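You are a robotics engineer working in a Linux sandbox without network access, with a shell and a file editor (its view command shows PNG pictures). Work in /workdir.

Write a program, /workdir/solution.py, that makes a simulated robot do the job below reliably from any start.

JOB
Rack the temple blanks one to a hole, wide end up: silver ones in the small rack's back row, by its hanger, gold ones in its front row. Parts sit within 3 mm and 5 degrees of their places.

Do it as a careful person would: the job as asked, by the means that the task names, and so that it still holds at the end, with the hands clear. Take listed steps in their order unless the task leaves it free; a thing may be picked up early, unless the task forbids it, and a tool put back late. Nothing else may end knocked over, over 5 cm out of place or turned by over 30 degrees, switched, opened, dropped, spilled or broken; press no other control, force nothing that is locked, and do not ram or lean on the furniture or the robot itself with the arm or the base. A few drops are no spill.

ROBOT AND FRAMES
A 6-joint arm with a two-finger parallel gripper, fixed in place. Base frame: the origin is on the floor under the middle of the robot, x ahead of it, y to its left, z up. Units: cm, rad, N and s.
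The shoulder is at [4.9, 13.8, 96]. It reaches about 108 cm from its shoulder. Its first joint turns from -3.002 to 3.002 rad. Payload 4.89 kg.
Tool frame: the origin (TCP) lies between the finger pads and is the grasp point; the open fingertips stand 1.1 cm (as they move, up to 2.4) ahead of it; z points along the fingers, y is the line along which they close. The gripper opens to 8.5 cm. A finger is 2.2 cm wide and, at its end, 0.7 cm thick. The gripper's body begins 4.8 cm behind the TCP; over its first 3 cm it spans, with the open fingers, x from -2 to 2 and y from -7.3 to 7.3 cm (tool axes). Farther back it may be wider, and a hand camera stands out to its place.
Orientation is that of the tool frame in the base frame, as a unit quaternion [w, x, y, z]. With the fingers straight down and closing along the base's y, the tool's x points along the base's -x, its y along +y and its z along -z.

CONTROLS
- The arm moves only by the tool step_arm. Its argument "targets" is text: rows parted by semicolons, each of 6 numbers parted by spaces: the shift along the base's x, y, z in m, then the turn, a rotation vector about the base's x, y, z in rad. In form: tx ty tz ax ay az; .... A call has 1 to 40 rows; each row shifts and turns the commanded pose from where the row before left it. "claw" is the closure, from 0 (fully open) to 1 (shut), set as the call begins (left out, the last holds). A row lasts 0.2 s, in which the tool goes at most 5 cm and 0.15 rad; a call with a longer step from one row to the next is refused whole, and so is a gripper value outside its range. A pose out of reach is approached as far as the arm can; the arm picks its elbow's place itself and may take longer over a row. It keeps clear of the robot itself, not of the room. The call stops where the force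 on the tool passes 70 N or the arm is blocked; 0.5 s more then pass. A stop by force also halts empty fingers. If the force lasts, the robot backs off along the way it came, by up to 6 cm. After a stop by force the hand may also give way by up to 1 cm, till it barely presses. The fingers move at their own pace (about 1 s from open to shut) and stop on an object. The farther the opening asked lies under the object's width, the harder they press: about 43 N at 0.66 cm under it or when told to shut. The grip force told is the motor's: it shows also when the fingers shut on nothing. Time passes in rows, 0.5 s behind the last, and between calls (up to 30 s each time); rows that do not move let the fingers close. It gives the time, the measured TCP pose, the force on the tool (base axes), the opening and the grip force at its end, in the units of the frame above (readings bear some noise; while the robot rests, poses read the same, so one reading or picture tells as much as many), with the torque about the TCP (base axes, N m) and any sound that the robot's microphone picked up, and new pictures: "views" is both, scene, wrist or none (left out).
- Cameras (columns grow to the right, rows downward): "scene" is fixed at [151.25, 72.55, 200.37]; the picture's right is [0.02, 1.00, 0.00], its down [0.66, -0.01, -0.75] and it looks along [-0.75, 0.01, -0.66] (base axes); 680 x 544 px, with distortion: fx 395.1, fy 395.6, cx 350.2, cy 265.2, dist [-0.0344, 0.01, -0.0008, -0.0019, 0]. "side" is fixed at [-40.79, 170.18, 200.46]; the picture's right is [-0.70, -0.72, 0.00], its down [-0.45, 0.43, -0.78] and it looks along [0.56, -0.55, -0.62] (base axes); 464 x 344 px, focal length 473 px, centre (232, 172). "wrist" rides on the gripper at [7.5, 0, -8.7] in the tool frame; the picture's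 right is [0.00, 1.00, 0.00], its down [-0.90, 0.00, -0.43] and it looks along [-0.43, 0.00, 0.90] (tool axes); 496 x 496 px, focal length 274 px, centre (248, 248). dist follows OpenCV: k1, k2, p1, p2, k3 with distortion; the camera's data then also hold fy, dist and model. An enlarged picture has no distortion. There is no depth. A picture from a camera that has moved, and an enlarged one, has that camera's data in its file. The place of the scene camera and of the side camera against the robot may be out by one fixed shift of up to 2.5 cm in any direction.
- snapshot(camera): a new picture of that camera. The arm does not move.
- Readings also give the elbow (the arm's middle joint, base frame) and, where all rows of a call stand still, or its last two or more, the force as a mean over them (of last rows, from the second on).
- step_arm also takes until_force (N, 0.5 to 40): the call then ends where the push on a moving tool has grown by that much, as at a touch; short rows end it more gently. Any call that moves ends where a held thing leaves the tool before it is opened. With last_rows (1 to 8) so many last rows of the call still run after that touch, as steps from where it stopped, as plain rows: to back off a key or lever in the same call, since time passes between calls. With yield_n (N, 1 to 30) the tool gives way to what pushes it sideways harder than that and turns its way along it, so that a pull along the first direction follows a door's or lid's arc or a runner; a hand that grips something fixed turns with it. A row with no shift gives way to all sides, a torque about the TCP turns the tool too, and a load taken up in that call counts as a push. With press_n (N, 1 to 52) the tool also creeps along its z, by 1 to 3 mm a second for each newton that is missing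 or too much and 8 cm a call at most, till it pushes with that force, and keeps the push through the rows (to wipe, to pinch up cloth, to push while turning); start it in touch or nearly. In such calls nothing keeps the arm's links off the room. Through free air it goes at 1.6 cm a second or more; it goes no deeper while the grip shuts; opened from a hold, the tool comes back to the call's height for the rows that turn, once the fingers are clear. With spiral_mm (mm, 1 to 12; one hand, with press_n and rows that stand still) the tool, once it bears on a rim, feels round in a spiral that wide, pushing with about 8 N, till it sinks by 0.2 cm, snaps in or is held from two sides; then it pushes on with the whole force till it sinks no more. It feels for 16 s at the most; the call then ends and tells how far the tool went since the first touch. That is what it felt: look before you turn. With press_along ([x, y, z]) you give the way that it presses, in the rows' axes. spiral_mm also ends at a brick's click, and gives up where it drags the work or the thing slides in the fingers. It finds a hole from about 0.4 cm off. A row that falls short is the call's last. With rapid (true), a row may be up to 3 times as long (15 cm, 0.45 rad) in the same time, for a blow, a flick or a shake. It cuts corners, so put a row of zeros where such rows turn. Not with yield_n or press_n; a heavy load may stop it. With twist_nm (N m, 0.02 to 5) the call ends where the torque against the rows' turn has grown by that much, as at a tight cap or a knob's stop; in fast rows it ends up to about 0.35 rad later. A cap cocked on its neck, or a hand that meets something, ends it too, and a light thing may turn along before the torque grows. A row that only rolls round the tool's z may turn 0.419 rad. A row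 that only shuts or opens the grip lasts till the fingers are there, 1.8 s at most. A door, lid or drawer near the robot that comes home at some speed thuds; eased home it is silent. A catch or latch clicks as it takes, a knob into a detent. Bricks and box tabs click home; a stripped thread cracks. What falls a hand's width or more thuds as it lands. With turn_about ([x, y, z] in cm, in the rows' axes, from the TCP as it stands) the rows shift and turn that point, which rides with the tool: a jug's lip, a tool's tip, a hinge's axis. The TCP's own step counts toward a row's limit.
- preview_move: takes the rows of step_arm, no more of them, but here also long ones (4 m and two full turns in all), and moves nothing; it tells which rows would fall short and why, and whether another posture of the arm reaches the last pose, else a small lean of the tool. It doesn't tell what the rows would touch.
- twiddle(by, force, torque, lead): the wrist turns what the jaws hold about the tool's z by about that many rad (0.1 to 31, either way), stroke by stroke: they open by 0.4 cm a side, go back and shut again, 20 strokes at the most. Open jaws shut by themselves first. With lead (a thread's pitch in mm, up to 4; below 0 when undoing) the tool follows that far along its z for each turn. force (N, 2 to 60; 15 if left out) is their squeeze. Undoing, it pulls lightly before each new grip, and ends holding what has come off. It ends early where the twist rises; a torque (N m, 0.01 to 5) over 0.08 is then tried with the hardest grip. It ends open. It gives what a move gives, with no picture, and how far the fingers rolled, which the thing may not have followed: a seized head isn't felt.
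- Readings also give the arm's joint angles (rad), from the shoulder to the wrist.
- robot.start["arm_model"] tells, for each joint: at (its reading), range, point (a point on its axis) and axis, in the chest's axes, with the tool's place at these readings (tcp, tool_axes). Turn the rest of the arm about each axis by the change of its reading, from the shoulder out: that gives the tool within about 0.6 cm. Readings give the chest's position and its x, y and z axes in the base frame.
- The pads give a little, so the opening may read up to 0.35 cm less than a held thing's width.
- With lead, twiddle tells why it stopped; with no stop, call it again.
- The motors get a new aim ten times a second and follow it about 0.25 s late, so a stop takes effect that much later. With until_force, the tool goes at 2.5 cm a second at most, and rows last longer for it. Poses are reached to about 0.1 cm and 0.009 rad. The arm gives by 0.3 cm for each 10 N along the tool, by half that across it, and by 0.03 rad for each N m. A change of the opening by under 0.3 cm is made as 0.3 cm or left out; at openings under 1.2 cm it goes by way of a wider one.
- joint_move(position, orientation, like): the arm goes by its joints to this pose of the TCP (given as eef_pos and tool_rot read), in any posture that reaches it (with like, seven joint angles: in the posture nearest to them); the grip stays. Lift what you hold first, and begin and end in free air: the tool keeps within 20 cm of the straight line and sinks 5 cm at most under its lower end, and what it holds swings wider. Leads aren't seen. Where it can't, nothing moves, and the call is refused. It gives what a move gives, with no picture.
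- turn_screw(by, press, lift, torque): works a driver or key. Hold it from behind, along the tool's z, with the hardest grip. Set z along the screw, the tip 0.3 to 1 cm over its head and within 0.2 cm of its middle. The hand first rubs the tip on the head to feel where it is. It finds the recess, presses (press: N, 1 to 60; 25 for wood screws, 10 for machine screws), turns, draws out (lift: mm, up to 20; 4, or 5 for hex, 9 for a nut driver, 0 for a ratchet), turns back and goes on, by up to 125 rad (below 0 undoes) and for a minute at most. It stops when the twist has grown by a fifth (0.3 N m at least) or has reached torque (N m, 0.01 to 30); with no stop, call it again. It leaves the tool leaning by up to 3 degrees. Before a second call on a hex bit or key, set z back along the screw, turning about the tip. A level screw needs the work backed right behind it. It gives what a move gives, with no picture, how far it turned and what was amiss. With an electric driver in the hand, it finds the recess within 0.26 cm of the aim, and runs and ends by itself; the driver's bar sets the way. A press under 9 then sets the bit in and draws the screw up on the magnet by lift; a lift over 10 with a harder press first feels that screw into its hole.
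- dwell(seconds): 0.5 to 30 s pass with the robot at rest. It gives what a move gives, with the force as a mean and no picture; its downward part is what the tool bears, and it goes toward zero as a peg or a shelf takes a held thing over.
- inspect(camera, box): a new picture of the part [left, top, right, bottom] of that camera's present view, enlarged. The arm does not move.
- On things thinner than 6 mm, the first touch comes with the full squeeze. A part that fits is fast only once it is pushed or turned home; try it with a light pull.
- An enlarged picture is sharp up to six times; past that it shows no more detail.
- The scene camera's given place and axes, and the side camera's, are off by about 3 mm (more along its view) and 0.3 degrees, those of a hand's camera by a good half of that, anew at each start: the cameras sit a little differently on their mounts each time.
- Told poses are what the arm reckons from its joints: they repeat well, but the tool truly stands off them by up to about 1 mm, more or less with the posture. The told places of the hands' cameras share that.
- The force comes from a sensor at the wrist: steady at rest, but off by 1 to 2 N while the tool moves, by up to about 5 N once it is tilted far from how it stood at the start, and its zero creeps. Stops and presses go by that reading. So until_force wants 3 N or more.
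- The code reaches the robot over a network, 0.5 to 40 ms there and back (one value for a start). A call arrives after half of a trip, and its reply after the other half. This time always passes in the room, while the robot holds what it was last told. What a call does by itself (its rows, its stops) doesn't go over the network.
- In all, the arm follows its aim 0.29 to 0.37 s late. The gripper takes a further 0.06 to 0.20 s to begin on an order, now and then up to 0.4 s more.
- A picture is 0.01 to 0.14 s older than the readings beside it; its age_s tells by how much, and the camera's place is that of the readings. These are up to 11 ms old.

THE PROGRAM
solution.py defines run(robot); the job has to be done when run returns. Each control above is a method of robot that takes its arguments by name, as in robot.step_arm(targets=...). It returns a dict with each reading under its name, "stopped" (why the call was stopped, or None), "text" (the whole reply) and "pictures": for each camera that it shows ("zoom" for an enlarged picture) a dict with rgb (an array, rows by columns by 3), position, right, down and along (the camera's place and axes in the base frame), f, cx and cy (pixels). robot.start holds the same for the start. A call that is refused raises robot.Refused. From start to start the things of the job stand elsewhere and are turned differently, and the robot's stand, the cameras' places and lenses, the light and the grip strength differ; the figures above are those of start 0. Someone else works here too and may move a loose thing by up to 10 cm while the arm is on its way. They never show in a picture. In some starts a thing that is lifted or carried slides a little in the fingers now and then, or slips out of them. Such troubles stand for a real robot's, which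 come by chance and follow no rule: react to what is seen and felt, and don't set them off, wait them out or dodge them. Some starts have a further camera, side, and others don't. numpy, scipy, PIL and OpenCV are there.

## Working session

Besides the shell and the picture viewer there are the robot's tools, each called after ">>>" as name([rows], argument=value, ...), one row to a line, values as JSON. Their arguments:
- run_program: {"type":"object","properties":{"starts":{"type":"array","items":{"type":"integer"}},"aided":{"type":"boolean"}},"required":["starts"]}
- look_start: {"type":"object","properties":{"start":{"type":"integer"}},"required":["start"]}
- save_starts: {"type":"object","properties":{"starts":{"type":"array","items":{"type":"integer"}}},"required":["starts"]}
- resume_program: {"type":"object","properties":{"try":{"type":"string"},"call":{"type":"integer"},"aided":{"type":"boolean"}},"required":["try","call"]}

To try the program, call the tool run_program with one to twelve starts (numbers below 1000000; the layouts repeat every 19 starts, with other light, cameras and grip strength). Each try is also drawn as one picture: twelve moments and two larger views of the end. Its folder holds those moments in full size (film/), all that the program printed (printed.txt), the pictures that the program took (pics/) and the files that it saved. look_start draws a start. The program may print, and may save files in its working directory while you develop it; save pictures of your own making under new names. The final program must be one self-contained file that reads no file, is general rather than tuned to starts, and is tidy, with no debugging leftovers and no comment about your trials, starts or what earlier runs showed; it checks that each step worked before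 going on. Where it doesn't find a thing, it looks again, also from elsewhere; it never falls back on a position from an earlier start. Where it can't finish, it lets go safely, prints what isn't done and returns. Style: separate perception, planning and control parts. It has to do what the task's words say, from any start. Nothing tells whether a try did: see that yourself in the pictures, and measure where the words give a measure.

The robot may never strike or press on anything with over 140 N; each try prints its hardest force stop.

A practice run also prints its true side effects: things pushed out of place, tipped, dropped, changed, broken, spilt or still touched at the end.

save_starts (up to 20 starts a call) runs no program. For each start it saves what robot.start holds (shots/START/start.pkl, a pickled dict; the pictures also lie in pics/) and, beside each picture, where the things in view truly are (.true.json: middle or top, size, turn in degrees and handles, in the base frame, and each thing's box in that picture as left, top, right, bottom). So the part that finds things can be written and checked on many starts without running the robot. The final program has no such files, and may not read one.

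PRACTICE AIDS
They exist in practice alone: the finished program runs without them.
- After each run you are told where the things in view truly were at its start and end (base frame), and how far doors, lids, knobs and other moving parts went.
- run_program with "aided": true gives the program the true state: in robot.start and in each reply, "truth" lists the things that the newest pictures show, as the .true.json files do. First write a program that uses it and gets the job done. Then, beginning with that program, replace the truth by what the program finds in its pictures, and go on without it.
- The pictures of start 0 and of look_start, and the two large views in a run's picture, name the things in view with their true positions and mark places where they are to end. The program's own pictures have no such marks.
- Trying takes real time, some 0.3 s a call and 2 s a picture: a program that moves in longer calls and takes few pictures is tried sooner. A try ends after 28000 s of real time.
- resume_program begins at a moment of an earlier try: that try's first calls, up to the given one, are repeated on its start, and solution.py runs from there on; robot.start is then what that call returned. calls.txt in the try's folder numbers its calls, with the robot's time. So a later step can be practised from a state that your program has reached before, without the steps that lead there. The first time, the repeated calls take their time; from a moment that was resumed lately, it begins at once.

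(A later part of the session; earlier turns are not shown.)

```bash
cd /workdir && cat src/e_plan.py
```

```text
# ======================================================================================
# Planning
# ======================================================================================

JOINTS = [0, 1, 3, 4, 5, 6]     # the arm's six joints among the seven readings
NARROW, RELEASE = 1.5, 1.35     # openings: to pass between blanks, to let go in the rack
ABOVE = 4.0                     # from where a lying blank is looked at and approached
HOVER = 1.8                     # of a carried blank's tip over the rack's plate
ROOM = 1.5                      # clearance kept on the way
SLACK = 0.25                    # clearance kept beside the fingertips
DEEP, SHALLOW = 0.8, 0.1        # how far the fingertips go under a shaft's middle
SLANTS = (0.3, 0.45, 0.6, 0.8, 1.0, 1.3)    # of a look from above: its reach over its height
EDGEWISE = -0.52                # a racked blank's top, when its edge leans on the hole's rim


class Arm:
    """The arm's kinematics, in the posture (elbow up, wrist unflipped) that it starts in."""

    def __init__(self, start):
        model = start["arm_model"]
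        chest = Pose(np.array(start["chest position"]), np.array(start["chest axes"]).T)
        self.rest = np.array(model["at"])[JOINTS]
        self.points = chest.outer(np.array(model["point"])[JOINTS])
        self.axes = unit(np.array(model["axis"])[JOINTS]) @ chest.R.T
        self.skews = np.cross(np.eye(3), self.axes[:, None])
        self.rest_tool = chest @ Pose(np.array(model["tcp"]), np.array(model["tool_axes"]).T)
        self.low, self.high = np.array(model["range"])[JOINTS].T + [[0.05], [-0.05]]
        self.low[2] = 0.33                      # not quite stretched
        self.low[4], self.high[4] = 0.35, 2.8   # away from the wrist's singular postures

    def chain(self, q):
        """The tool's pose, and a point on each joint's axis with its direction."""
        angles = (q - self.rest)[:, None, None]
        turns = np.eye(3) + np.sin(angles) * self.skews + (1 - np.cos(angles)) * self.skews @ self.skews
        R, p, points, axes = np.eye(3), np.zeros(3), [], []
        for point, axis, rotation in zip(self.points, self.axes, turns):
            points.append(R @ point + p)
            axes.append(R @ axis)
            R = R @ rotation
            p = points[-1] - R @ point
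        return Pose(p, R) @ self.rest_tool, np.array(points), np.array(axes)

    def converge(self, pose, q):
        errors = [np.inf] * 3
        while len(errors) < 33:
            tool, points, axes = self.chain(q)
            error = np.concatenate([pose.p - tool.p, 30 * turn_between(tool.R, pose.R)])
            errors.append(np.linalg.norm(error))
            if errors[-1] < 0.02:
                return q
            if errors[-1] > 0.97 * errors[-4]:
                break
            jacobian = np.vstack([np.cross(axes, tool.p - points).T, 30 * axes.T])
            step = jacobian.T @ np.linalg.solve(jacobian @ jacobian.T + 0.3 * np.eye(6), error)
            q = q + step * min(1.0, 0.4 / np.abs(step).max())
            q[2] = max(q[2], 0.2)
        return None

    def solve(self, pose, near=None):
        """Joint angles for a pose, continuing from `near` if given; None if out of reach."""
        if near is None:
            seed = self.rest + np.eye(6)[0] * (azimuth(pose.p) - azimuth(self.rest_tool.p))
            seeds = [np.append(seed[:5], roll) for roll in np.arange(-2, 2) * np.pi / 2]
            q = self.converge(pose, max(seeds, key=lambda s: np.sum(self.chain(s)[0].R * pose.R)))
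            if q is not None:
                q[5] = (q[5] + np.pi) % (2 * np.pi) - np.pi
        else:
            q = self.converge(pose, near)
        return q if q is not None and (q >= self.low).all() and (q <= self.high).all() else None

    def link_beads(self, q):
        _, points, axes = self.chain(q)
        elbow, first, second, third = points[2:]
        across, down = unit(second - first), unit(third - second - axes[5] * ((third - second) @ axes[5]))
        crossing = third - axes[5] * ((third - second) @ axes[5])
        return np.vstack([beads(elbow, first, 4.4), beads(first - 2.5 * across, second, 4.4),
                          beads(second - 2.5 * down, crossing, 4.4),
                          beads(crossing - 2.5 * axes[5], crossing + 14.5 * axes[5], 4.3)])


def beads(start, end, radius):
    """A capsule as a row of spheres: x, y, z and radius."""
    count = int(np.linalg.norm(np.subtract(end, start)) / (0.6 * radius)) + 2
    return np.column_stack([np.linspace(start, end, count), np.full(count, radius)])


def placed(pose, spheres):
    return np.column_stack([pose.outer(spheres[:, :3]), spheres[:, 3]])


def hand_beads(opening):
    """Spheres in the tool frame: those of the fingertips, and those of the rest of the hand."""
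    h, back = opening / 2, (TIPS_SHUT - TIPS_OPEN) * (opening / FULL_OPENING) ** 2
    knuckle = 5.6 + 0.25 * h
    tips = [beads([x, h + 0.35, -1.0 - back], [x, h + 0.35, 2.04 - back], 0.35) for x in (-0.75, 0, 0.75)]
    tips.append(beads([0, h + 0.75, -1.5 - back], [0, h + 0.75, 1.1 - back], 0.7))
    links = [beads([0, h + 1.0, -1.2 - back], [0, h + 2.55, -2.65 - back], 0.85),
             beads([0, h + 2.55, -2.9 - back], [0, knuckle - 0.3, -6.5], 1.1),
             beads([0, knuckle - 0.3, -6.5], [0, 3, -8.35], 1.1)]
    links += [beads([x, h + 0.7, -2.3 - back], [x, 1.3, -7.5], 1.0) for x in (-1, 1)]
    body = [beads([8.2, 0, -10.3], [8.2, 0, -10.3], 2.2), beads([4, 0, -12], [8, 0, -11], 1.2),
            beads([-4, 0, -9.6], [-4, 0, -10.4], 2.6)]
    mirror = np.array([1, -1, 1, 1])
    return np.vstack(tips + [b * mirror for b in tips]), np.vstack(links + [b * mirror for b in links] + body)


FINGERTIPS = np.array(list(itertools.product(
    np.linspace(-PAD_HALF_WIDTH, PAD_HALF_WIDTH, 7), np.outer((-1, 1), (0.25, 0.75, 1.1, 1.45)).ravel(),
    TIPS_SHUT - np.array([0, 0.7, 1.4]))))      # the space that they sweep in shutting from NARROW


def box_gap(spheres, pose, low, high):
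    local = pose.inner(spheres[:, :3])
    beyond = np.maximum(np.array(low) - local, local - np.array(high))
    distance = np.linalg.norm(np.maximum(beyond, 0), axis=1) + np.minimum(beyond.max(1), 0)
    return (distance - spheres[:, 3]).min()


def rod_gap(spheres, starts, ends, radius):
    offsets, spans = spheres[:, None, :3] - starts, ends - starts
    t = np.clip((offsets * spans).sum(-1) / (spans * spans).sum(-1), 0, 1)
    return (np.linalg.norm(offsets - t[..., None] * spans, axis=-1) - spheres[:, 3:]).min() - radius


class Cell:
    """What is known of the workplace."""

    def __init__(self):
        self.bench = BENCH_GUESS
        self.rack = None
        self.boards = []
        self.lying = []                         # blanks still to be racked
        self.filled = {}                        # (row, place) of each racked blank: its swing

    def hole(self, slot):
        return self.rack.outer(HOLES[slot])

    def rack_gap(self, spheres):
        if self.rack is None:
            return (spheres[:, 2] - spheres[:, 3]).min() - (self.bench + PLATE_HEIGHT + HANGER[:, 2].max())
        hanger, braces = self.rack.outer(HANGER), self.rack.outer(BRACES)
        return min(box_gap(spheres, self.rack, [-7.5, -4.7, -PLATE_HEIGHT], [7.5, 4.7, 0.2]),
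                   box_gap(spheres, self.rack, [-7.6, -6.2, -PLATE_HEIGHT], [7.6, 7.4, 1.2 - PLATE_HEIGHT]),
                   rod_gap(spheres, hanger[:-1], hanger[1:], 0.38), rod_gap(spheres, braces[:-1], braces[1:], 0.25))

    def low_gap(self, spheres):
        """To the bench, the boards with the blanks on them, and the racked blanks."""
        gaps = [(spheres[:, 2] - spheres[:, 3]).min() - self.bench]
        gaps += [box_gap(spheres, board, [*-BOARD_HALF, 0], [*BOARD_HALF, RIB_HEIGHT + THICKNESS])
                 for board in self.boards]
        if self.filled:
            feet = np.array([self.hole(slot) for slot in self.filled])
            gaps.append(rod_gap(spheres, feet, feet + UP * (2 * HALF_LENGTH - HOLE_DEPTH - 0.4), 0.5))
        return min(gaps)

    def obstructs(self, points, besides):
        """Whether any point is in the bench, a board or a lying blank besides the given one."""
        blocks = [(board, *BOARD_HALF, BASE_HEIGHT) for board in self.boards]
        blocks += [(board.moved(board.R[:, 1] * y), BOARD_HALF[0], RIB_HALF_WIDTH, RIB_HEIGHT)
                   for board in self.boards for y in RIBS]
        blocks += [(blank.pose, HALF_LENGTH, HEAD_WIDTH / 2, THICKNESS / 2)
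                   for blank in self.lying if blank is not besides]
        return points[:, 2].min() < self.bench or any(
            within(points, pose, x + SLACK, y + SLACK, top).any() for pose, x, y, top in blocks)

    def covered(self, blank):
        """Whether another blank lies across it."""
        for other in self.lying:
            points = along(other.pose, np.linspace(-HALF_LENGTH, HALF_LENGTH, 27))
            crossing = points[within(points, blank.pose, HALF_LENGTH + SLACK, HEAD_WIDTH)]
            if other is not blank and len(crossing) and blank.pose.inner(crossing)[:, 2].mean() > 0:
                return True
        return False

    def lane(self, board, x, angle):
        """The pose of a blank laid across a board's ribs."""
        return board @ flat_pose([x, np.mean(RIBS), ON_RIBS], angle) @ flat_pose([-BETWEEN_RIBS, 0, 0], 0)

    def on_ribs(self, pose):
        """Whether a blank seen at this pose lies squarely across the ribs of a board."""
        between = along(pose, BETWEEN_RIBS)
        return any(within(between, board.moved(board.R[:, 1] * np.mean(RIBS)), BOARD_HALF[0] - 0.7, 0.6)
                   and abs(pose.R[:, 0] @ board.R[:, 0]) < 0.25 for board in self.boards)

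    def exposure(self, points):
        """How bad a fall would be from each point: onto the rack, or nearer to the bench's edge."""
        front = min([self.rack.inner(corners(board, *BOARD_HALF))[:, 1].min() for board in self.boards] + [-14])
        return 2.0 * within(points, self.rack, 9, 6.5) + np.maximum(front - self.rack.inner(points)[:, 1], 0)


def grip_pose(lean, s, sink):
    """A blank's pose in the tool frame, its tip on the camera's side and `lean` ahead.

    The tool's axis meets it at `s`; the fingertips' lowest corners go `sink` beyond its middle.
    """
    cos, sin = np.cos(lean), np.sin(lean)
    axes = axes_from(np.array([-cos, 0, -sin]), np.array([sin, 0, -cos]))
    depth = (sink - PAD_HALF_WIDTH * abs(sin)) / cos
    return Pose(np.array([0, 0, TIPS_SHUT - depth]) - s * axes[:, 0], axes)


def rolled(pose, angle):
    return Pose(pose.p, pose.R @ turn([angle, 0.0, 0.0]))


@dataclass(frozen=True)
class Take:
    """A way to take a lying blank; with `roll` the hand comes from its side."""
    grip: Pose
    roll: float = 0.0
    shallow: bool = False

    def tool(self, pose):
        return rolled(pose, self.roll) @ self.grip.inverse()


@dataclass(frozen=True)
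class Racking:
    """A way to put a blank into a slot: its flat is turned by `swing` from the rack's front."""
    slot: tuple
    grip: Pose
    swing: float
    standoff: float


def looking(place, target, forward):
    """The tool's pose that puts its camera at `place`, with the fingers towards `forward`."""
    along = unit(target - place)
    down = unit(forward - along * (forward @ along))
    axes = axes_from(np.cross(down, along), along) @ CAMERA_AXES.T
    return Pose(place - axes @ CAMERA_PLACE, axes)


class Planner:
    def __init__(self, arm, cell):
        self.arm, self.cell = arm, cell
        self.failed = []                        # tool poses at which taking a blank didn't work

    def gap(self, pose, q, shape):
        """The clearance of the whole arm; `shape` holds the spheres that ride with the tool."""
        spheres = np.vstack([placed(pose, shape), self.arm.link_beads(q)])
        return min(self.cell.rack_gap(spheres), self.cell.low_gap(spheres))

    @staticmethod
    def shape(opening, grip=None):
        held = [] if grip is None else [placed(grip, beads([-4.8, 0, 0], [4.8, 0, 0], 0.4))]
        return np.vstack([*hand_beads(opening), *held])

    def work_margin(self, poses, opening):
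        """How well the arm fits at poses in which the fingertips are at work; below 0 it doesn't."""
        tips, rest = hand_beads(opening)
        q, margin = None, np.inf
        for pose in poses:
            q = self.arm.solve(pose, q)
            if q is None:
                return -np.inf
            links = self.arm.link_beads(q)
            margin = min(margin, self.cell.rack_gap(placed(pose, tips)) - 0.2,
                         self.cell.rack_gap(placed(pose, rest)) - 0.6, self.cell.low_gap(placed(pose, rest)) - 0.3,
                         self.cell.rack_gap(links) - 1.2, self.cell.low_gap(links) - 1.2)
        return margin

    def leg(self, start, end, shape, need):
        """Poses from one set of joint angles to another with the TCP on a line; None if not clear."""
        a, b = self.arm.chain(start)[0], self.arm.chain(end)[0]
        count = int(max(np.linalg.norm(b.p - a.p) / 2.0, np.abs(end - start).max() / 0.1)) + 1
        poses = []
        for t in np.arange(1, count + 1) / count:
            guide = start + t * (end - start)
            pose = Pose(a.p + t * (b.p - a.p), self.arm.chain(guide)[0].R)
            q = self.arm.solve(pose, guide)
            if q is None or self.gap(pose, q, shape) < need:
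                return None
            poses.append(pose)
        return poses

    def route(self, q, goal, opening, grip=None):
        """The shortest clear way to a pose, as legs of poses, with up to two stops between."""
        shape, here, end = self.shape(opening, grip), self.arm.chain(q)[0], self.arm.solve(goal)
        if end is None:
            return None
        need = min(ROOM, self.gap(here, q, shape) - 0.1, self.gap(goal, end, shape) - 0.1)
        retreats = [(0, 4), (4, 1), (4, 7), (9, 3), (9, 12), (15, 7), (15, 20), (24, 14), (24, 28)]

        def stops(pose, joints):
            poses = [pose.moved(UP * up - level(pose.p) * back) for back, up in retreats]
            options = [(pose, joints)] + [(p, self.arm.solve(p, joints)) for p in poses]
            return [(p, j) for p, j in options if j is not None and (j is joints or self.gap(p, j, shape) >= need)]

        first, last, legs = stops(here, q), stops(goal, end), {}

        def cost(pair):
            bends = [(pose @ grip if grip else pose).p for pose in (here, first[pair[0]][0], last[pair[1]][0], goal)]
            total = 3 * np.count_nonzero(pair)
            for a, b in zip(bends, bends[1:]):
                total += np.linalg.norm(b - a) * (1 + (self.cell.exposure(np.linspace(a, b, 20)).mean() if grip else 0))
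            return total

        for i, j in sorted(itertools.product(range(len(first)), range(len(last))), key=cost):
            joints = [q] + [first[i][1]] * (i > 0) + [last[j][1]] * (j > 0) + [end]
            way = []
            for a, b in zip(joints, joints[1:]):
                key = (a.tobytes(), b.tobytes())
                if key not in legs:
                    legs[key] = self.leg(a, b, shape, need)
                if legs[key] is None:
                    break
                way.append(legs[key])
            else:
                return way[:-1] + [way[-1][:-1] + [goal]]
        return None

    def viewpoint(self, target, forward, opening, heights, slants=SLANTS):
        """A pose that shows a point from above and in front, ahead of the fingers; or None."""
        shape = self.shape(opening)
        for slant, height in itertools.product(slants, heights):
            place = target + height * (UP - slant * forward)
            pose = looking(place, place + turn(np.cross(forward, UP) * 0.2) @ (target - place), forward)
            q = self.arm.solve(pose)
            if q is not None and self.gap(pose, q, shape) > ROOM:
                return pose
        return None

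    def upright(self, slot, swing):
        forward = self.cell.rack.R @ np.array([np.sin(swing), np.cos(swing), 0.0])
        return Pose(self.cell.hole(slot) + UP * (HALF_LENGTH - HOLE_DEPTH), axes_from(UP, -forward))

    def seat(self, slot, swing):
        """Where a blank is let go. It can't stand free, and edgewise it has the least way to fall."""
        return leaning(self.upright(slot, swing), (0, 0), (EDGEWISE, 0))

    def hover(self, racking):
        """The tool's pose from which the held blank and the rack are looked at."""
        seat = self.seat(racking.slot, racking.swing)
        return (seat @ racking.grip.inverse()).moved(UP * (HOLE_DEPTH + HOVER) + seat.R[:, 2] * racking.standoff)

    def racking(self, slot, grip):
        """How a blank so held can go into a slot, or None.

        The hand comes slantwise from the row's empty end, so that its fingers end short of the
        neighbour.
        """
        swings = (50, 46, 42) if slot[0] == ROW_OF["silver"] else (55, 50, 46, 60, 42)
        for swing in np.radians(swings):
            seat = self.seat(slot, swing)
            low = seat @ grip.inverse()
            poses = [low.moved(UP * (HOLE_DEPTH + HOVER)), low.moved(UP * 3.5), low, low.moved(seat.R[:, 2] * 2.5)]
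            if self.work_margin(poses, RELEASE) < 0:
                continue
            for standoff in (6.0, 3.0, 0.0):
                racking = Racking(slot, grip, swing, standoff)
                hover = self.hover(racking)
                q = self.arm.solve(hover)
                if q is not None and self.gap(hover, q, self.shape(HEAD_WIDTH, grip)) > 0.7:
                    return racking
        return None

    def rackings(self, slot):
        """The ways into a slot, one for each lean of a grip on the wide end."""
        ways = [self.racking(slot, grip_pose(lean, 4.7, 0.92)) for lean in np.radians((25, 28, 22, 31, 19, 35))]
        return [way for way in ways if way]

    def fits(self, tool, blank):
        """Whether the hand can come down to this pose round a blank."""
        failed = any(np.allclose(tool.p, pose.p, atol=0.4) and np.allclose(tool.R, pose.R, atol=0.04)
                     for pose in self.failed)
        return (not failed and not self.cell.obstructs(tool.outer(FINGERTIPS), blank)
                and self.work_margin([tool.moved(UP * ABOVE), tool], NARROW) >= 0)

    def direct(self, pose, rackings, blank):
        """The first racking whose grip also takes a blank lying at this pose, or None."""
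        return next((way for way in rackings if self.fits(Take(way.grip).tool(pose), blank)), None)

    def places(self, rackings, blank):
        """Free poses on the boards from which the blank could be racked, the nearest first."""
        others = [along(other.pose, np.linspace(-5, 5, 11)) for other in self.cell.lying if other is not blank]
        others, places = np.reshape(others, (-1, 3)), []
        for skew, board, side, x in itertools.product((0, 7, -7, 12, -12), self.cell.boards, (90, -90), range(-10, 11)):
            lane = self.cell.lane(board, x, np.radians(side + skew))
            known = any(np.linalg.norm(lane.p - place.p) < 2.5 and lane.R[:, 0] @ place.R[:, 0] > 0 for place in places)
            if not known and not within(others, lane, 8, 2.1).any() and self.direct(lane, rackings, blank):
                places.append(lane)
        return sorted(places, key=lambda place: np.linalg.norm(place.p - blank.pose.p))

    def place_for(self, grip, places, blank):
        return next((place for place in places if self.fits(place @ grip.inverse(), blank)), None)

    def staging(self, blank, rackings):
        """How to take a blank by its shaft, and where to lay it so that it can be racked; or None."""
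        places = self.places(rackings, blank)
        for sink, s, roll, lean, flip in itertools.product(
                (DEEP, SHALLOW), (-0.4, 0.8, -2.0), np.radians((0, 12, -12, 24, -24)),
                np.radians((0, -10, 10, -20, 20, -30, 30, -40, 40)), (0.0, np.pi)):
            grip = grip_pose(lean, 0.0, sink) @ flat_pose([0, 0, 0], flip) @ flat_pose([-s, 0, 0], 0)
            take = Take(grip, roll, sink == SHALLOW)
            place = self.fits(take.tool(blank.pose), blank) and self.place_for(grip, places, blank)
            if place:
                return take, place
        return None
```

```bash
cd /workdir && cat src/f_ctl.py src/g_job.py
```

```text
# ======================================================================================
# Control
# ======================================================================================

def tool_pose(reading):
    w, x, y, z = reading["tool_rot"]
    return Pose(np.array(reading["eef_pos"]), Rotation.from_quat([x, y, z, w]).as_matrix())


class Hand:
    """The robot's controls, in terms of poses."""

    def __init__(self, robot):
        self.robot, self.reading = robot, robot.start
        self.offset = np.zeros(3)               # of the hand's camera from its told place
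        self.opening = robot.start["width"]     # as last ordered

    @property
    def pose(self):
        return tool_pose(self.reading)

    @property
    def joints(self):
        return np.array(self.reading["joint angles"])[JOINTS]

    @property
    def width(self):
        return self.reading["width"]

    def holds(self):
        return self.opening == 0 and self.width > 0.15

    def run_rows(self, rows, **options):
        text = ";".join(" ".join(f"{value:.6f}" for value in row) for row in rows)
        self.reading = self.robot.step_arm(targets=text, **options)
        return not self.reading["stopped"]

    def follow(self, legs, step=4.5, **options):
        """Go through the poses of each leg, pausing at its end. False if the arm was stopped."""
        course = []
        for leg in legs:
            corners = [course[-1] if course else self.pose] + leg
            spans = [(b.p - a.p, turn_between(a.R, b.R)) for a, b in zip(corners, corners[1:])]
            ends = np.cumsum([0] + [max(np.linalg.norm(d) / step, np.linalg.norm(r) / 0.135, 1e-6) for d, r in spans])
            for at in np.linspace(0, ends[-1], int(ends[-1]) + 2)[1:]:
                k = min(np.searchsorted(ends, at), len(spans)) - 1
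                t = (at - ends[k]) / (ends[k + 1] - ends[k])
                course.append(Pose(corners[k].p + t * spans[k][0], turn(t * spans[k][1]) @ corners[k].R))
            course.append(course[-1])
        for first in range(0, len(course), 39):
            poses = [self.pose] + course[first:first + 39]
            rows = [[*(b.p - a.p) / 100, *turn_between(a.R, b.R)] for a, b in zip(poses, poses[1:])]
            if not self.run_rows(rows, **options):
                return False
        return True

    def line(self, goal, step=2.0, **options):
        return self.follow([[goal]], step, **options)

    def lower(self, goal, beyond=0.0, short=0.2):
        """Go down to a pose, or `beyond` it until a touch. False if held up more than `short` over it."""
        for _ in range(4):
            height, held = self.pose.p[2], self.holds()
            self.line(goal.moved(-UP * beyond), 0.4, until_force=3.5)
            if self.pose.p[2] < goal.p[2] + short:
                return True
            if height - self.pose.p[2] < 0.25 or held != self.holds():
                break
        return False

    def rise(self, height):
        return self.line(self.pose.moved(UP * height))

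    def settle(self, goal, points, tolerance):
        """Correct the pose until the tool's `points` are level-wise within the tolerance."""
        for _ in range(6):
            if np.linalg.norm((self.pose.outer(points) - goal.outer(points))[:, :2], axis=1).max() <= tolerance:
                return
            self.line(goal)

    def open_to(self, opening):
        self.opening = opening
        self.run_rows([np.zeros(6)], claw=1 - opening / FULL_OPENING)

    def look(self):
        return View(self.robot.snapshot(camera="wrist")["pictures"]["wrist"], self.offset)

    def zoom(self, points):
        """An enlarged picture of the part of the hand camera's view that holds the points."""
        start = self.robot.start
        view = View(start["pictures"]["wrist"], self.offset)
        uv = np.clip(view.project(tool_pose(start).outer(self.pose.inner(points))), 0, view.size)
        side = int(np.clip(np.ptp(uv, axis=0).max(), view.size.min() / 6, view.size.min()))
        left, top = np.clip((uv.min(0) + uv.max(0) - side) / 2, 0, view.size - side).astype(int).tolist()
        reply = self.robot.inspect(camera="wrist", box=[left, top, left + side, top + side])
        return View(reply["pictures"]["zoom"], self.offset)


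# ======================================================================================
# The job
# ======================================================================================

MOST_STEPS, MOST_SETBACKS = 250, 40
SCAN_HALF = 14.0                # of the square that one look at the bench takes in


class Setback(Exception):
    """A step didn't work; the job goes on after a new look."""


class Job:
    def __init__(self, robot):
        self.robot, self.hand, self.cell = robot, Hand(robot), Cell()
        self.planner = Planner(Arm(robot.start), self.cell)
        self.held = self.grip = None            # the blank in the hand, as it lay, and its pose there
        self.rack_known = False
        self.doubts = []                        # spots to be looked at before going on
        self.looked = []                        # spots that have been looked at
        self.search = None                      # spots left to be searched for a missing blank

    def travel(self, goal):
        hand = self.hand
        way = goal and self.planner.route(hand.joints, goal, hand.width, self.grip)
        if not way:
            raise Setback("there is no clear way for the arm")
        arrived = hand.follow(way) and np.linalg.norm(hand.pose.p - goal.p) < 1.0
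        self.check_hold()
        if not arrived:
            self.rack_known = False
            raise Setback("the arm was stopped on its way")

    def check_hold(self):
        if self.held and not self.hand.holds():
            self.doubts.append((self.hand.pose @ self.grip).p)
            self.held = self.grip = self.search = None
            self.hand.open_to(NARROW)
            raise Setback("a blank slipped out of the fingers")

    # ---- looking ----

    def rack_targets(self):
        """Where to look for the rack: where it stood, by the boards in the fixed cameras, all over."""
        seen = [spot_boards(View(picture), self.cell.bench)
                for name, picture in self.robot.start["pictures"].items() if name != "wrist"]
        last = [self.cell.rack.p - UP * PLATE_HEIGHT] if self.cell.rack else []
        pairs = [np.mean(spots, 0) for spots in seen if len(spots) == 2 and np.linalg.norm(spots[0] - spots[1]) < 65]
        sweep = [75 * heading(angle) + UP * self.cell.bench for angle in np.radians((0, 40, -40, 80, -80))]
        return last + pairs + [spot for spots in seen for spot in spots] + sweep

    def locate_rack(self):
        hand, cell = self.hand, self.cell
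        for target in self.rack_targets():
            pose = self.planner.viewpoint(target, level(target), hand.width, (44, 48))
            if pose is None:
                continue
            self.travel(pose)
            view = hand.look()
            rack = find_rack(view, target, cell.bench, 30)
            offset = rack and (hand.offset if cell.rack else camera_offset(view, hand.pose, hand.width))
            if offset is None:
                continue
            hand.offset = offset
            rack = find_rack(hand.zoom(corners(rack, 10, 10)), rack.p, cell.bench, 3)
            if rack:
                if cell.rack is None:
                    cell.bench = rack.p[2] - PLATE_HEIGHT
                    self.doubts += spot_boards(view, cell.bench)
                    hand.open_to(NARROW)
                cell.rack, self.rack_known = rack, True
                return
        raise Setback("the rack was not found")

    def update_rack(self, view):
        cell = self.cell
        rack = refind_rack(view, cell.rack)
        if rack is None or np.linalg.norm(rack.p - cell.rack.p) > 1.0:
            self.rack_known = False
            raise Setback("the rack is not where it was")
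        cell.rack = rack

    def look_from(self, spot, angle, heights, slants=SLANTS):
        """Go to where a spot shows from a side, at `angle` from the rack's front. False if out of reach."""
        forward = turn(UP * angle) @ self.cell.rack.R[:, 1]
        pose = self.planner.viewpoint(spot, forward, self.hand.width, heights, slants)
        if pose:
            self.travel(pose)
        return bool(pose)

    def note_boards(self, view, spot, blanks):
        cell = self.cell
        for board in find_boards(view, spot, cell.bench):
            earlier = [old for old in cell.boards if np.linalg.norm(old.p - board.p) < 15]
            hints = [old.R[:, 1] for old in earlier] or [
                blank.pose.R[:, 0] for blank in blanks if within(blank.pose.p, board, *BOARD_HALF)]
            if hints:
                flip = np.pi * (np.sum(hints, 0) @ board.R[:, 1] < 0)
                cell.boards = [old for old in cell.boards if old not in earlier] + [board @ flat_pose([0, 0, 0], flip)]

    def place_stray(self, first, blank):
        """The true pose of a blank that doesn't lie squarely on the ribs, by a second look; or None."""
        pose = blank.pose
        across, sight = self.cell.rack.R.T @ pose.R[:, 1], first.camera.p - pose.p
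        for angle in (0, 0.5, -0.5, 1, -1, 1.5, -1.5, 2, -2):
            parallax = np.multiply(SLANTS, heading(angle + np.pi / 2) @ across) + sight @ pose.R[:, 1] / sight[2]
            if self.look_from(pose.p, angle, (22, 28, 34), np.compress(np.abs(parallax[:4]) > 0.35, SLANTS[:4])):
                heights = pose.p[2] + np.arange(-2.1, 1.6, 0.15)
                pose = fit_in_depth(first, self.hand.zoom(corners(pose, 8, 4)), pose, heights)
                return pose and Blank(pose, blank.colour)
        return None

    def scan(self, spot):
        """Renew what is known of the boards and the lying blanks round a spot."""
        hand, cell = self.hand, self.cell
        area = Pose(np.array([*spot[:2], cell.bench + ON_RIBS]), cell.rack.R)
        repeats = sum(np.linalg.norm(area.p - earlier) < 6 for earlier in self.looked)
        self.looked.append(area.p)
        if not any(self.look_from(area.p, angle, (28, 34, 42)) for angle in np.roll((0, 0.6, -0.6), -repeats)):
            return
        whole, close = hand.look(), hand.zoom(corners(area, SCAN_HALF, SCAN_HALF))
        found = find_blanks(close, area, SCAN_HALF)
        self.note_boards(whole, area.p, found)
        if within(cell.rack.p, area, SCAN_HALF, SCAN_HALF):
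            found += find_blanks(close, cell.rack.moved(UP * THICKNESS / 2), 10)
        found = [blank if cell.on_ribs(blank.pose) else self.place_stray(close, blank) for blank in found]
        found = [blank for blank in found if blank]
        cell.lying = found + [old for old in cell.lying
                              if not any(on_axis(old.pose, new.pose) for new in found)
                              and not (within(old.pose.p, area, 9, 9) and clear_of_fingers(close, old.pose.p))]

    def search_on(self):
        """Choose the next spot at which to search for a missing blank. False if there is none left."""
        if self.search is None:
            grid = [self.cell.rack.outer([x, y, 0]) for y in (-12, 4, -26, 20) for x in (0, -18, 18, -36, 36)]
            self.search = 2 * (self.looked[-1:] + [board.p for board in self.cell.boards]) + grid
        if self.search:
            self.doubts.append(self.search.pop(0))
        return bool(self.doubts)

    # ---- handling ----

    def confirm(self, blank):
        """Look at a blank from just above it, and renew its record."""
        view = self.hand.look()
        self.cell.lying.remove(blank)
        pose = fit_blank([view], match_blank(view, blank.pose, 0.4), 0.15)
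        if pose is None:
            self.doubts.append(blank.pose.p)
            raise Setback("a blank is not where it was")
        self.cell.lying.append(Blank(pose, "gold" if metal_of(view, pose) == "gold" else blank.colour))
        return self.cell.lying[-1]

    def pick(self, planned, take):
        hand, planner = self.hand, self.planner
        self.travel(take.tool(planned.pose).moved(UP * ABOVE))
        blank = self.confirm(planned)
        goal = take.tool(blank.pose)
        if blank.colour != planned.colour or not np.allclose(goal.R, hand.pose.R, atol=0.2):
            raise Setback("a blank is not as it seemed")
        if np.linalg.norm(blank.pose.p - planned.pose.p) > 0.4:
            if not planner.fits(goal, blank):
                raise Setback("a blank is not where it was")
            hand.line(goal.moved(UP * 2.5))
        if hand.lower(goal, beyond=0.3 * take.shallow, short=0.15 if take.shallow else 0.25):
            if not take.shallow:
                hand.settle(goal, [[0, 0, TIPS_SHUT]], 0.2)
            hand.open_to(0)
        if not hand.holds() or hand.width > HEAD_WIDTH + 0.15:
            hand.open_to(NARROW)
            hand.rise(ABOVE)
            planner.failed.append(goal)
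            self.doubts.append(blank.pose.p)
            raise Setback("a blank could not be gripped")
        self.cell.lying.remove(blank)
        self.held, self.grip = blank, centred(hand.pose.inverse() @ rolled(blank.pose, take.roll))
        hand.rise(ABOVE)
        self.check_hold()

    def lay(self, place):
        hand = self.hand
        goal = place @ self.grip.inverse()
        self.travel(goal.moved(UP * ABOVE))
        arrived = hand.lower(goal, beyond=0.05, short=0.3)
        self.check_hold()
        pose = hand.pose @ self.grip
        hand.open_to(NARROW)
        if arrived:
            self.cell.lying.append(Blank(flat_pose([*pose.p[:2], place.p[2]], azimuth(pose.R[:, 0])), self.held.colour))
        else:
            self.doubts.append(place.p)
        self.held = self.grip = None
        hand.rise(ABOVE)

    def put_down(self):
        """Lay the blank in the hand on a board, or else where it came from."""
        slot = self.next_slot(self.held.colour)
        places = self.planner.places(self.planner.rackings(slot), self.held) if slot else []
        self.lay(self.planner.place_for(self.grip, places, None) or self.held.pose)

    def check_grip(self, view, tolerance):
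        """The held blank's pose in the tool frame as the view shows it, if it has barely slipped."""
        grip = fit_held(view, self.hand.pose, self.grip)
        slip = np.linalg.norm(along(grip, -HALF_LENGTH) - along(self.grip, -HALF_LENGTH))
        if slip > tolerance:
            self.grip = grip if slip < 6 else self.grip
            raise Setback("a blank has turned in the fingers")
        return grip

    def set_down(self, seat):
        """Lower the held blank onto the floor of its hole, again if it doesn't lean as it should."""
        hand = self.hand
        goal = seat @ self.grip.inverse()
        for attempt in range(4):
            if attempt:
                hand.rise(0.6)
            if not hand.lower(goal, beyond=0.6):
                self.check_hold()
                hand.line(goal.moved(UP * (HOLE_DEPTH + HOVER)))
                raise Setback("a blank did not go into its hole")
            tip, top = seat.inner(along(hand.pose @ self.grip, [-HALF_LENGTH, HALF_LENGTH]))
            if abs(tip[1]) < 0.09 and abs(top[1]) < 0.15 and abs(tip[2]) < 0.12 and abs(top[2] - tip[2]) < 0.15:
                return

    def insert(self, racking):
        hand, planner = self.hand, self.planner
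        self.travel(planner.hover(racking))
        view = hand.look()
        self.update_rack(view)
        self.check_grip(view, 1.5)
        colour = metal_of(view, hand.pose @ self.grip)
        if colour not in (None, self.held.colour):
            self.held = Blank(self.held.pose, colour)
            raise Setback("a blank is not as it seemed")
        seat = planner.seat(racking.slot, racking.swing)
        over = seat.moved(UP * (HOLE_DEPTH + 0.7))
        hand.line(over @ self.grip.inverse())
        self.check_hold()
        self.grip = self.check_grip(hand.zoom(corners(hand.pose @ self.grip, 7, 1)), 0.45)
        hand.settle(over @ self.grip.inverse(), along(self.grip, [-HALF_LENGTH, HALF_LENGTH]), 0.1)
        self.set_down(seat)
        self.check_hold()
        hand.open_to(RELEASE)
        self.held = self.grip = None
        self.cell.filled[racking.slot] = racking.swing
        hand.line(hand.pose.moved(seat.R[:, 2] * 4 + UP), step=1.0)

    def check_row(self, slot):
        cell, planner = self.cell, self.planner
        upright = planner.upright(slot, cell.filled[slot])
        self.travel(planner.viewpoint(along(upright, 2.0), -upright.R[:, 2], self.hand.width, (15, 18), (1.1, 0.9, 1.4)))
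        view = self.hand.zoom(np.vstack([corners(cell.rack, 6, 3.5), corners(cell.rack.moved(UP * 6), 6, 3.5)]))
        self.update_rack(view)
        return view

    # ---- the order of work ----

    def next_slot(self, colour):
        slots = [(ROW_OF[colour], place) for place in reversed(range(HOLES.shape[1]))]
        return next((slot for slot in slots if slot not in self.cell.filled), None)

    def work_on(self, colour, slot):
        """Rack a blank, or lay one ready for it. False if none of the colour can be taken."""
        cell, planner = self.cell, self.planner
        blanks = sorted((b for b in cell.lying if b.colour == colour), key=lambda b: np.linalg.norm(b.pose.p))
        blanks = [blank for blank in blanks if not cell.covered(blank)] or blanks
        rackings = planner.rackings(slot) if blanks else []
        for blank in blanks:
            racking = planner.direct(blank.pose, rackings, blank)
            if racking:
                self.pick(blank, Take(racking.grip))
                self.insert(racking)
                planner.failed.clear()
                self.check_row(slot)
                return True
        for blank in blanks:
            staging = rackings and planner.staging(blank, rackings)
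            if staging:
                take, place = staging
                self.pick(blank, take)
                self.lay(place)
                return True
        return False

    def step(self):
        """Do the next thing. False if there is nothing left that can be done."""
        if self.held:
            self.put_down()
        elif not self.rack_known:
            self.locate_rack()
        elif self.doubts:
            self.scan(self.doubts.pop(0))
        else:
            slots = {colour: self.next_slot(colour) for colour in ROW_OF}
            return any(self.work_on(colour, slot) or self.search_on() for colour, slot in slots.items() if slot)
        return True

    def let_go(self):
        """Put what is still held on whatever is under it, and draw the hand clear."""
        hand = self.hand
        if hand.holds():
            hand.lower(hand.pose.moved(UP * (self.cell.bench - hand.pose.p[2])))
            hand.open_to(NARROW)
            hand.rise(ABOVE)

    def report(self):
        for colour, row in ROW_OF.items():
            empty = sum((row, place) not in self.cell.filled for place in range(HOLES.shape[1]))
            print(f"Not done: {empty} holes of the {colour} row are empty." if empty else f"The {colour} row is full.")

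    def do(self):
        setbacks = 0
        for _ in range(MOST_STEPS):
            try:
                if setbacks >= MOST_SETBACKS or not self.step():
                    break
            except (Setback, self.robot.Refused) as setback:
                setbacks += 1
                print(f"Setback: {setback}.")
        self.let_go()
        self.report()


def run(robot):
    Job(robot).do()
```

```bash
cd /workdir && cat src/z_dev.py lg.py dv.py ed.py t_o4.py t_st.py t_st2.py; ls runs runs/011 | head -60
```

```text
# ---- development hooks ----
import json as _json, time as _time, traceback as _tb, sys as _sys
np.set_printoptions(precision=2, suppress=True, linewidth=220)
_LOG, _SAID = [], []


class _Spy:
    def __init__(self, robot):
        self._r, self.start, self.Refused, self.n = robot, robot.start, robot.Refused, 0
        self.last = None

    def __getattr__(self, name):
        fn = getattr(self._r, name)

        def call(**kw):
            r = fn(**kw)
            self.n += 1
            f, who = _sys._getframe(1), []
            while f and len(who) < 8:
                who.append(f.f_code.co_name); f = f.f_back
            who = [w for w in who if w not in ('run_rows', 'follow', 'line', 'do', 'run', '_run', '<genexpr>')][:3]
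            job = _JOB[0] if _JOB else None
            e = dict(n=self.n, call=name, who=who, kw={k: v for k, v in kw.items() if k != 'targets'},
                     **{k: r.get(k) for k in ('time', 'eef_pos', 'tool_rot', 'contact_force', 'width', 'gripper_force', 'joint angles', 'stopped', 'truth')})
            if name == 'step_arm': e['text'] = r['text'][:600]
            if job:
                e['offset'] = job.hand.offset.tolist()
                if job.grip is not None: e['grip'] = [job.grip.p.tolist(), job.grip.R.tolist()]
                if job.cell.rack is not None: e['rack'] = [job.cell.rack.p.tolist(), job.cell.rack.R.tolist()]
                e['filled'] = [[*k, v] for k, v in job.cell.filled.items()]
                if name != 'step_arm': e['lying'] = [[b.colour, b.pose.p.tolist(), b.pose.R[:, 0].tolist()] for b in job.cell.lying]; e['boards'] = [[b.p.tolist(), b.R.tolist()] for b in job.cell.boards]
            _LOG.append(e)
            return r
        return call


_JOB = []
_init = Job.__init__


def _spy_init(self, robot):
    _init(self, robot); _JOB.append(self)


Job.__init__ = _spy_init
_run = run
_print = print


def print(*a):
    _SAID.append((len(_LOG), ' '.join(map(str, a))))


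def run(robot):
    t0 = _time.time()
    spy = _Spy(robot)
    try:
        _run(spy)
    except Exception:
        _print(_tb.format_exc()[-700:])
    finally:
        _json.dump(dict(start={k: robot.start.get(k) for k in ('truth', 'arm_model', 'chest position', 'chest axes')}, log=_LOG, said=_SAID), open('log.json', 'w'))
        groups = {}
        for n, text in _SAID:
            if 'is full' not in text: groups.setdefault(text.replace('Setback: ', '').replace('a blank ', ''), []).append(n)
        _print('; '.join(f'{k} x{len(v)} {v[:3]}' for k, v in groups.items()), 'real', round(_time.time() - t0))
import sys,json,glob,os
from main import *
from dev import load
np.set_printoptions(precision=2,suppress=True,linewidth=220)
def L(run):
    d=glob.glob(f'runs/{run}*')[0] if '_' not in run else f'runs/{run}'
    f=glob.glob(d+'/**/log.json',recursive=True)[0]
    return d,json.load(open(f))
def tool(e):
    w,x,y,z=e['tool_rot']; return Pose(np.array(e['eef_pos']),Rotation.from_quat([x,y,z,w]).as_matrix())
def blanks(e): return [t for t in e.get('truth') or [] if 'temple blank' in t['name']]
def show(run,a=0,b=9999):
    d,J=L(run)
    for e in J['log']:
        if not a<=e['n']<=b: continue
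        s=f"{e['n']} {e['call'][:4]} {'/'.join(e['who'][:2])}"
        if e['eef_pos']:
            s+=f" t{e['time']} {np.array(e['eef_pos'])} F{e['contact_force']} w{e['width']} {(e['stopped'] or '')[:60]}"
            if 'grip' in e and blanks(e):
                T=tool(e); c=T.outer(e['grip'][0]); t=min(blanks(e),key=lambda t:np.linalg.norm(t['centre']-c))
                G=T.R@np.array(e['grip'][1])
                s+=f" held {G.T@(t['centre']-c)} tilt {t['tilt']}/{np.degrees(np.arccos(abs(G[2,0]))):.0f}"
        print(s)
if __name__=='__main__': show(sys.argv[1],*map(int,sys.argv[2:]))
from lg import *
from PIL import Image
def pics(run):
    "call number -> View of the program's pictures"
    d,J=L(run); log=J['log']
    files=sorted(f for f in glob.glob(d+'/pics/*.json') if '/000_' not in f and 'true' not in f)
    calls=[e for e in log if e['call'] in ('snapshot','inspect')]
    return {e['n']:f[:-5] for e,f in zip(calls,files)},log
def view(P,log,n): return View(load(P[n]),np.array(log[-1]['offset']))
def last_pose(log,n):
    return next(tool(e) for e in log[n-1::-1] if e['eef_pos'])
def save(ims,cols,name='tmp.png'):
    ims=[np.asarray(i).clip(0,255).astype(np.uint8) for i in ims]; h=max(i.shape[0] for i in ims); w=max(i.shape[1] for i in ims)
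    o=np.zeros((h*((len(ims)+cols-1)//cols),w*cols,3),np.uint8)
    for k,i in enumerate(ims): o[k//cols*h:k//cols*h+i.shape[0],k%cols*w:k%cols*w+i.shape[1]]=i
    Image.fromarray(o).save(name)
def sub(path,a,b):
    path='src/'+path; s=open(path).read(); assert s.count(a)==1,(path,a,s.count(a)); open(path,'w').write(s.replace(a,b))
def between(path,a,b,new):
    path='src/'+path; s=open(path).read(); assert s.count(a)==1,(path,a,s.count(a)); i=s.index(a); j=s.index(b,i) if b else len(s); open(path,'w').write(s[:i]+new+s[j:])
from t_o3 import *
def jumps2(im):
    shade=gaussian_filter1d(np.log(cv2.blur(im.astype(np.float32),(1,3))[9:16]+40),2.5,axis=1)
    jump=np.pad(np.linalg.norm(shade[:,12:]-shade[:,:-12],axis=2),((0,0),(6,6)))
    return jump[(jump[:,(s<2.5)&(s>-4.4)]**2).sum(1).argmin()]
J=[jumps2(d[3][0]) for d in D]
for F in (0.13,0.16,0.2,0.24):
    d=np.array([first(j,F) for j in J]); print(F,np.percentile(d,[1,5,25,50,75,95,99]),(d>0.28).sum(),(d>0.6).sum(),(d<-0.14).sum())
from dv import *
import pickle
def gather(pat):
    S=[]
    for p in sorted(glob.glob(f'runs/{pat}*')):
        run=os.path.basename(p); P,log=pics(run)
        for n in P:
            e=log[n-1]
            if e['who'][:2]==['zoom','check_row']:
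                v=view(P,log,n); cell=Cell(); cell.rack=refind_rack(v,Pose(*map(np.array,e['rack'])))
                if cell.rack is None: print('no rack',run,n); continue
                pl=Planner(None,cell); v.rgb=v.rgb.astype(np.uint8); items=[]
                for r,k,sw in e['filled']:
                    if r!=e['filled'][-1][0]: continue
                    up=pl.upright((r,k),sw); t=min(blanks(e),key=lambda t:np.linalg.norm(t['centre']-up.p))
                    items.append((k,up,up.inner(t['centre']),t['tilt']))
                S.append((run[-2:],n,r,v,items))
    return S
if __name__=='__main__':
    S=gather(sys.argv[1]); pickle.dump(S,open('st%s.pkl'%sys.argv[1],'wb')); last=None
    for run,n,r,v,items in S:
        if run!=last: print('\n',run,end=': ')
        last=run; k,up,o,t=items[-1]; print(f'{o[1]:+.2f}/{o[2]:+.2f}/{t}',end=' ')
    ims=[S[i][3].rgb for i in (3,6,10,13,30,45)]; save(ims,3)
from dv import *
import pickle,time
S=pickle.load(open('st%s.pkl'%sys.argv[1],'rb')); last=None; ims=[]
for run,n,r,v,items in S:
    v.rgb=v.rgb.astype(np.float32)
    if run!=last: print('\n'+run,end=': ')
    last=run; k,up,o,t=items[-1]; x=fit_standing(v,up)
    if x is None: print('None',end=' '); continue
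    g=leaning(up,(2*x[0]-x[1],0),x[1:]); tl=np.degrees(np.arccos(g.R[2,0]))
    print(f'{x[0]:+.2f},{x[1]:+.2f},{x[2]:+.2f}:{tl:.1f}/{t}',end=' ')
    if len(ims)<24 and (t>4 or n%4==0):
        im=v.colours(plane_grid(Pose(along(up,3.2),up.R@turn(UP*np.pi/2)),1.5,3.8,33)).copy()
        P=g.outer(blank_outline(0.4)[0]); sight=P-v.camera.p; nrm=up.R[:,2]; P=v.camera.p+sight*(((up.p-v.camera.p)@nrm)/(sight@nrm))[:,None]; L=up.inner(P)
        for s_,y,_ in L:
            a,b=int((3.8-(s_-3.2))*33),int((1.5+y)*33)
            if 0<=a<im.shape[0] and 0<=b<im.shape[1]: im[a,b]=(255,0,0)
        ims.append(im[::-1][::-1])
save(ims,12)
runs:
002_start1
003_start0
004_start7
005_start7
006_start1
006_start13
006_start15
006_start17
006_start2
006_start9
007_start20
007_start7
008_start21
008_start22
008_start25
008_start26
008_start28
008_start29
008_start31
008_start32
008_start33
008_start34
008_start35
008_start37
009_start26
009_start33
009_start35
010_start33
010_start35
011_start19
011_start23
011_start24
011_start26
011_start27
011_start28
011_start29
011_start30
011_start31
011_start32
011_start34
011_start37ls: cannot access 'runs/011': No such file or directory
```

```bash
cd /workdir && cat t_o3.py; cat t_o2.py; cat slip.py; ls runs/011_start24; cat runs/011_start24/printed.txt | tail -20
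```

```text
from dv import *
import pickle
if not os.path.exists('pair.pkl'):
    D=[]
    for p in sorted(glob.glob('runs/011*')):
        run=os.path.basename(p); P,log=pics(run); seen={}
        for n in P:
            e=log[n-1]
            if e['who'][:2]==['zoom','insert']:
                k=len(e['filled']); seen[k]=seen.get(k,0)+1
                if seen[k]>5: continue
                g=Pose(*map(np.array,e['grip'])); s=np.arange(6.5,-7,-0.02); out=[]
                for m in (n-2,n):
                    G=last_pose(log,m)@g
                    out.append(view(P,log,m).colours(G.outer([[[x,t,0.0] for x in s] for t in np.arange(-0.6,0.61,0.05)])).astype(np.uint8))
                t=min(blanks(e),key=lambda t:np.linalg.norm(t['centre']-G.p))
                D.append((run[-2:],n,k,out,G.inner(t['centre'])))
    pickle.dump(D,open('pair.pkl','wb'))
D=pickle.load(open('pair.pkl','rb')); s=np.arange(6.5,-7,-0.02)
def jumps(im):
    shade=gaussian_filter1d(np.log(im[10:15].mean(0)+40),2.5,axis=0)
    return np.pad(np.linalg.norm(shade[12:]-shade[:-12],axis=1),6)
def first(jump,F):
    k=np.flatnonzero((s<2.5)&(jump>F)); k=k[0] if len(k) else len(s)-20
    while jump[k+1]>jump[k]: k+=1
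    return s[k]+5.2-(s[np.where(s>4.2,jump,0).argmax()]-5.2)
if __name__=='__main__':
  J=[[jumps(im) for im in d[3]] for d in D]
  for name,f,Fs in (('hover',lambda j:j[0],(0.13,0.18,0.24,0.3)),('geo',lambda j:np.sqrt(j[0]*j[1]),(0.1,0.13,0.16,0.2))):
    for F in Fs:
        d=np.array([first(f(j),F) for j in J]); print(name,F,len(d),np.percentile(d,[1,5,25,50,75,95,99]),(d>0.28).sum(),(d<-0.14).sum())
  d=np.array([first(np.sqrt(j[0]*j[1]),0.15) for j in J]); ims=[]
  for i in np.flatnonzero((d>0.25)|(d<-0.14))[:24]:
    print(D[i][:3],d[i].round(2),D[i][4].round(1),end=' | ')
    im=np.concatenate([np.transpose(x[:,470:],(1,0,2)) for x in D[i][3]],1).astype(float)*1.7
    im[115,:4]=(255,0,0); ims.append(cv2.resize(im,(100,205)))
  save(ims,12)
from t_over import *
def ends(view,pose,K=5,F=0.09,dbg=False):
    step=0.02; s=np.arange(6.5,-7,-step)
    strip=pose.outer([[[x,t,0.0] for x in s] for t in np.linspace(-0.1,0.1,5)])
    shade=gaussian_filter1d(np.log(view.colours(strip).mean(0)+40),0.05/step,axis=0)
    jump=np.pad(np.linalg.norm(shade[12:]-shade[:-12],axis=1),6)
    shaft=s<2.5
    noise=np.median(jump[shaft&(s>-4)])
    k=np.flatnonzero(shaft&(jump>max(F,K*noise)))
    k=k[0] if len(k) else len(s)-20
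    while jump[k+1]>jump[k]: k+=1
    return s[k]+5.2,s[np.where(s>4.2,jump,0).argmax()]-5.2,noise,jump[k],jump[shaft&(s>-4.4)].max()
D=loadD(); H=pickle.load(open('hov.pkl','rb'))
for d in H: d[2].rgb=d[2].rgb.astype(np.float32)
for K,F in ((3,0.08),(4,0.1),(4,0.13),(3,0.16)):
    R=np.array([ends(v,T@g,K,F) for _,_,_,v,T,g,_,_ in D]); R2=np.array([ends(v,T@g,K,F) for _,_,v,T,g,_ in H])
    for r in (R,R2):
        d=r[:,0]-r[:,1]; print(K,F,np.percentile(d,[1,5,25,50,75,95,99]),(d>0.3).sum(),(d<-0.2).sum())
for r in (R,R2): print(np.percentile(r,[0,1,5,50,95,99,100],axis=0).T)
R=np.array([ends(v,T@g,4,0.13) for _,_,_,v,T,g,_,_ in D])
for d,r in zip(D,R):
    if abs(r[0]-r[1]-0.05)>0.15: print(d[:3],r,d[6],d[7])
O=np.array([d[6] for d in D]); print(np.median(O,0),O.std(0),np.corrcoef(O[:,0],R[:,1])[0,1])
from lg import *
for p in sorted(sum([glob.glob(f'runs/{r}*') for r in sys.argv[1:]],[])):
    run=os.path.basename(p); d,J=L(run); log=J['log']; prev=None; n=0
    for i,e in enumerate(log):
        if 'grip' not in e or not e['eef_pos']: 
            if 'grip' not in e: prev=None
            continue
        if e['who'][0]=='open_to' or not blanks(e): continue
        T=tool(e); c=T.outer(e['grip'][0]); t=min(blanks(e),key=lambda t:np.linalg.norm(t['centre']-c))
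        G=T.R@np.array(e['grip'][1]); o=G.T@(t['centre']-c); dt=t['tilt']-np.degrees(np.arccos(abs(G[2,0])))
        n+=prev is None
        ref=np.zeros(3) if prev is None else prev
        unseen=np.linalg.norm(o)>6 and e['width']>0.3
        if not unseen and (np.linalg.norm(o-ref)>0.3 or e['width']<0.3):
            print(run[2:3],run[-2:],e['n'],'/'.join(e['who'][:2]),'w',e['width'],'off',o.round(1),'dtilt %.0f'%dt,(e['stopped'] or '')[:90], t['centre'] if e['width']<0.3 else '')
        if not unseen: prev=o
        elif prev is None: prev=np.zeros(3)
    print(run,'holds',n)
calls.txt
film
film.png
log.json
pics
printed.txt
solution.py
363 Setback: a blank has turned in the fingers.
374 Setback: a blank has turned in the fingers.
385 Setback: a blank has turned in the fingers.
396 Setback: a blank has turned in the fingers.
407 Setback: a blank has turned in the fingers.
418 Setback: a blank has turned in the fingers.
429 Setback: a blank has turned in the fingers.
440 Setback: a blank has turned in the fingers.
451 Setback: a blank has turned in the fingers.
462 Setback: a blank has turned in the fingers.
473 Setback: a blank has turned in the fingers.
484 Setback: a blank has turned in the fingers.
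495 Setback: a blank has turned in the fingers.
506 Setback: a blank has turned in the fingers.
517 Setback: a blank has turned in the fingers.
528 Setback: a blank has turned in the fingers.
539 Setback: a blank has turned in the fingers.
543 Not done: 4 holes of the silver row are empty.
543 Not done: 7 holes of the gold row are empty.
543 calls 543 sim 1456.0 real 1702
```

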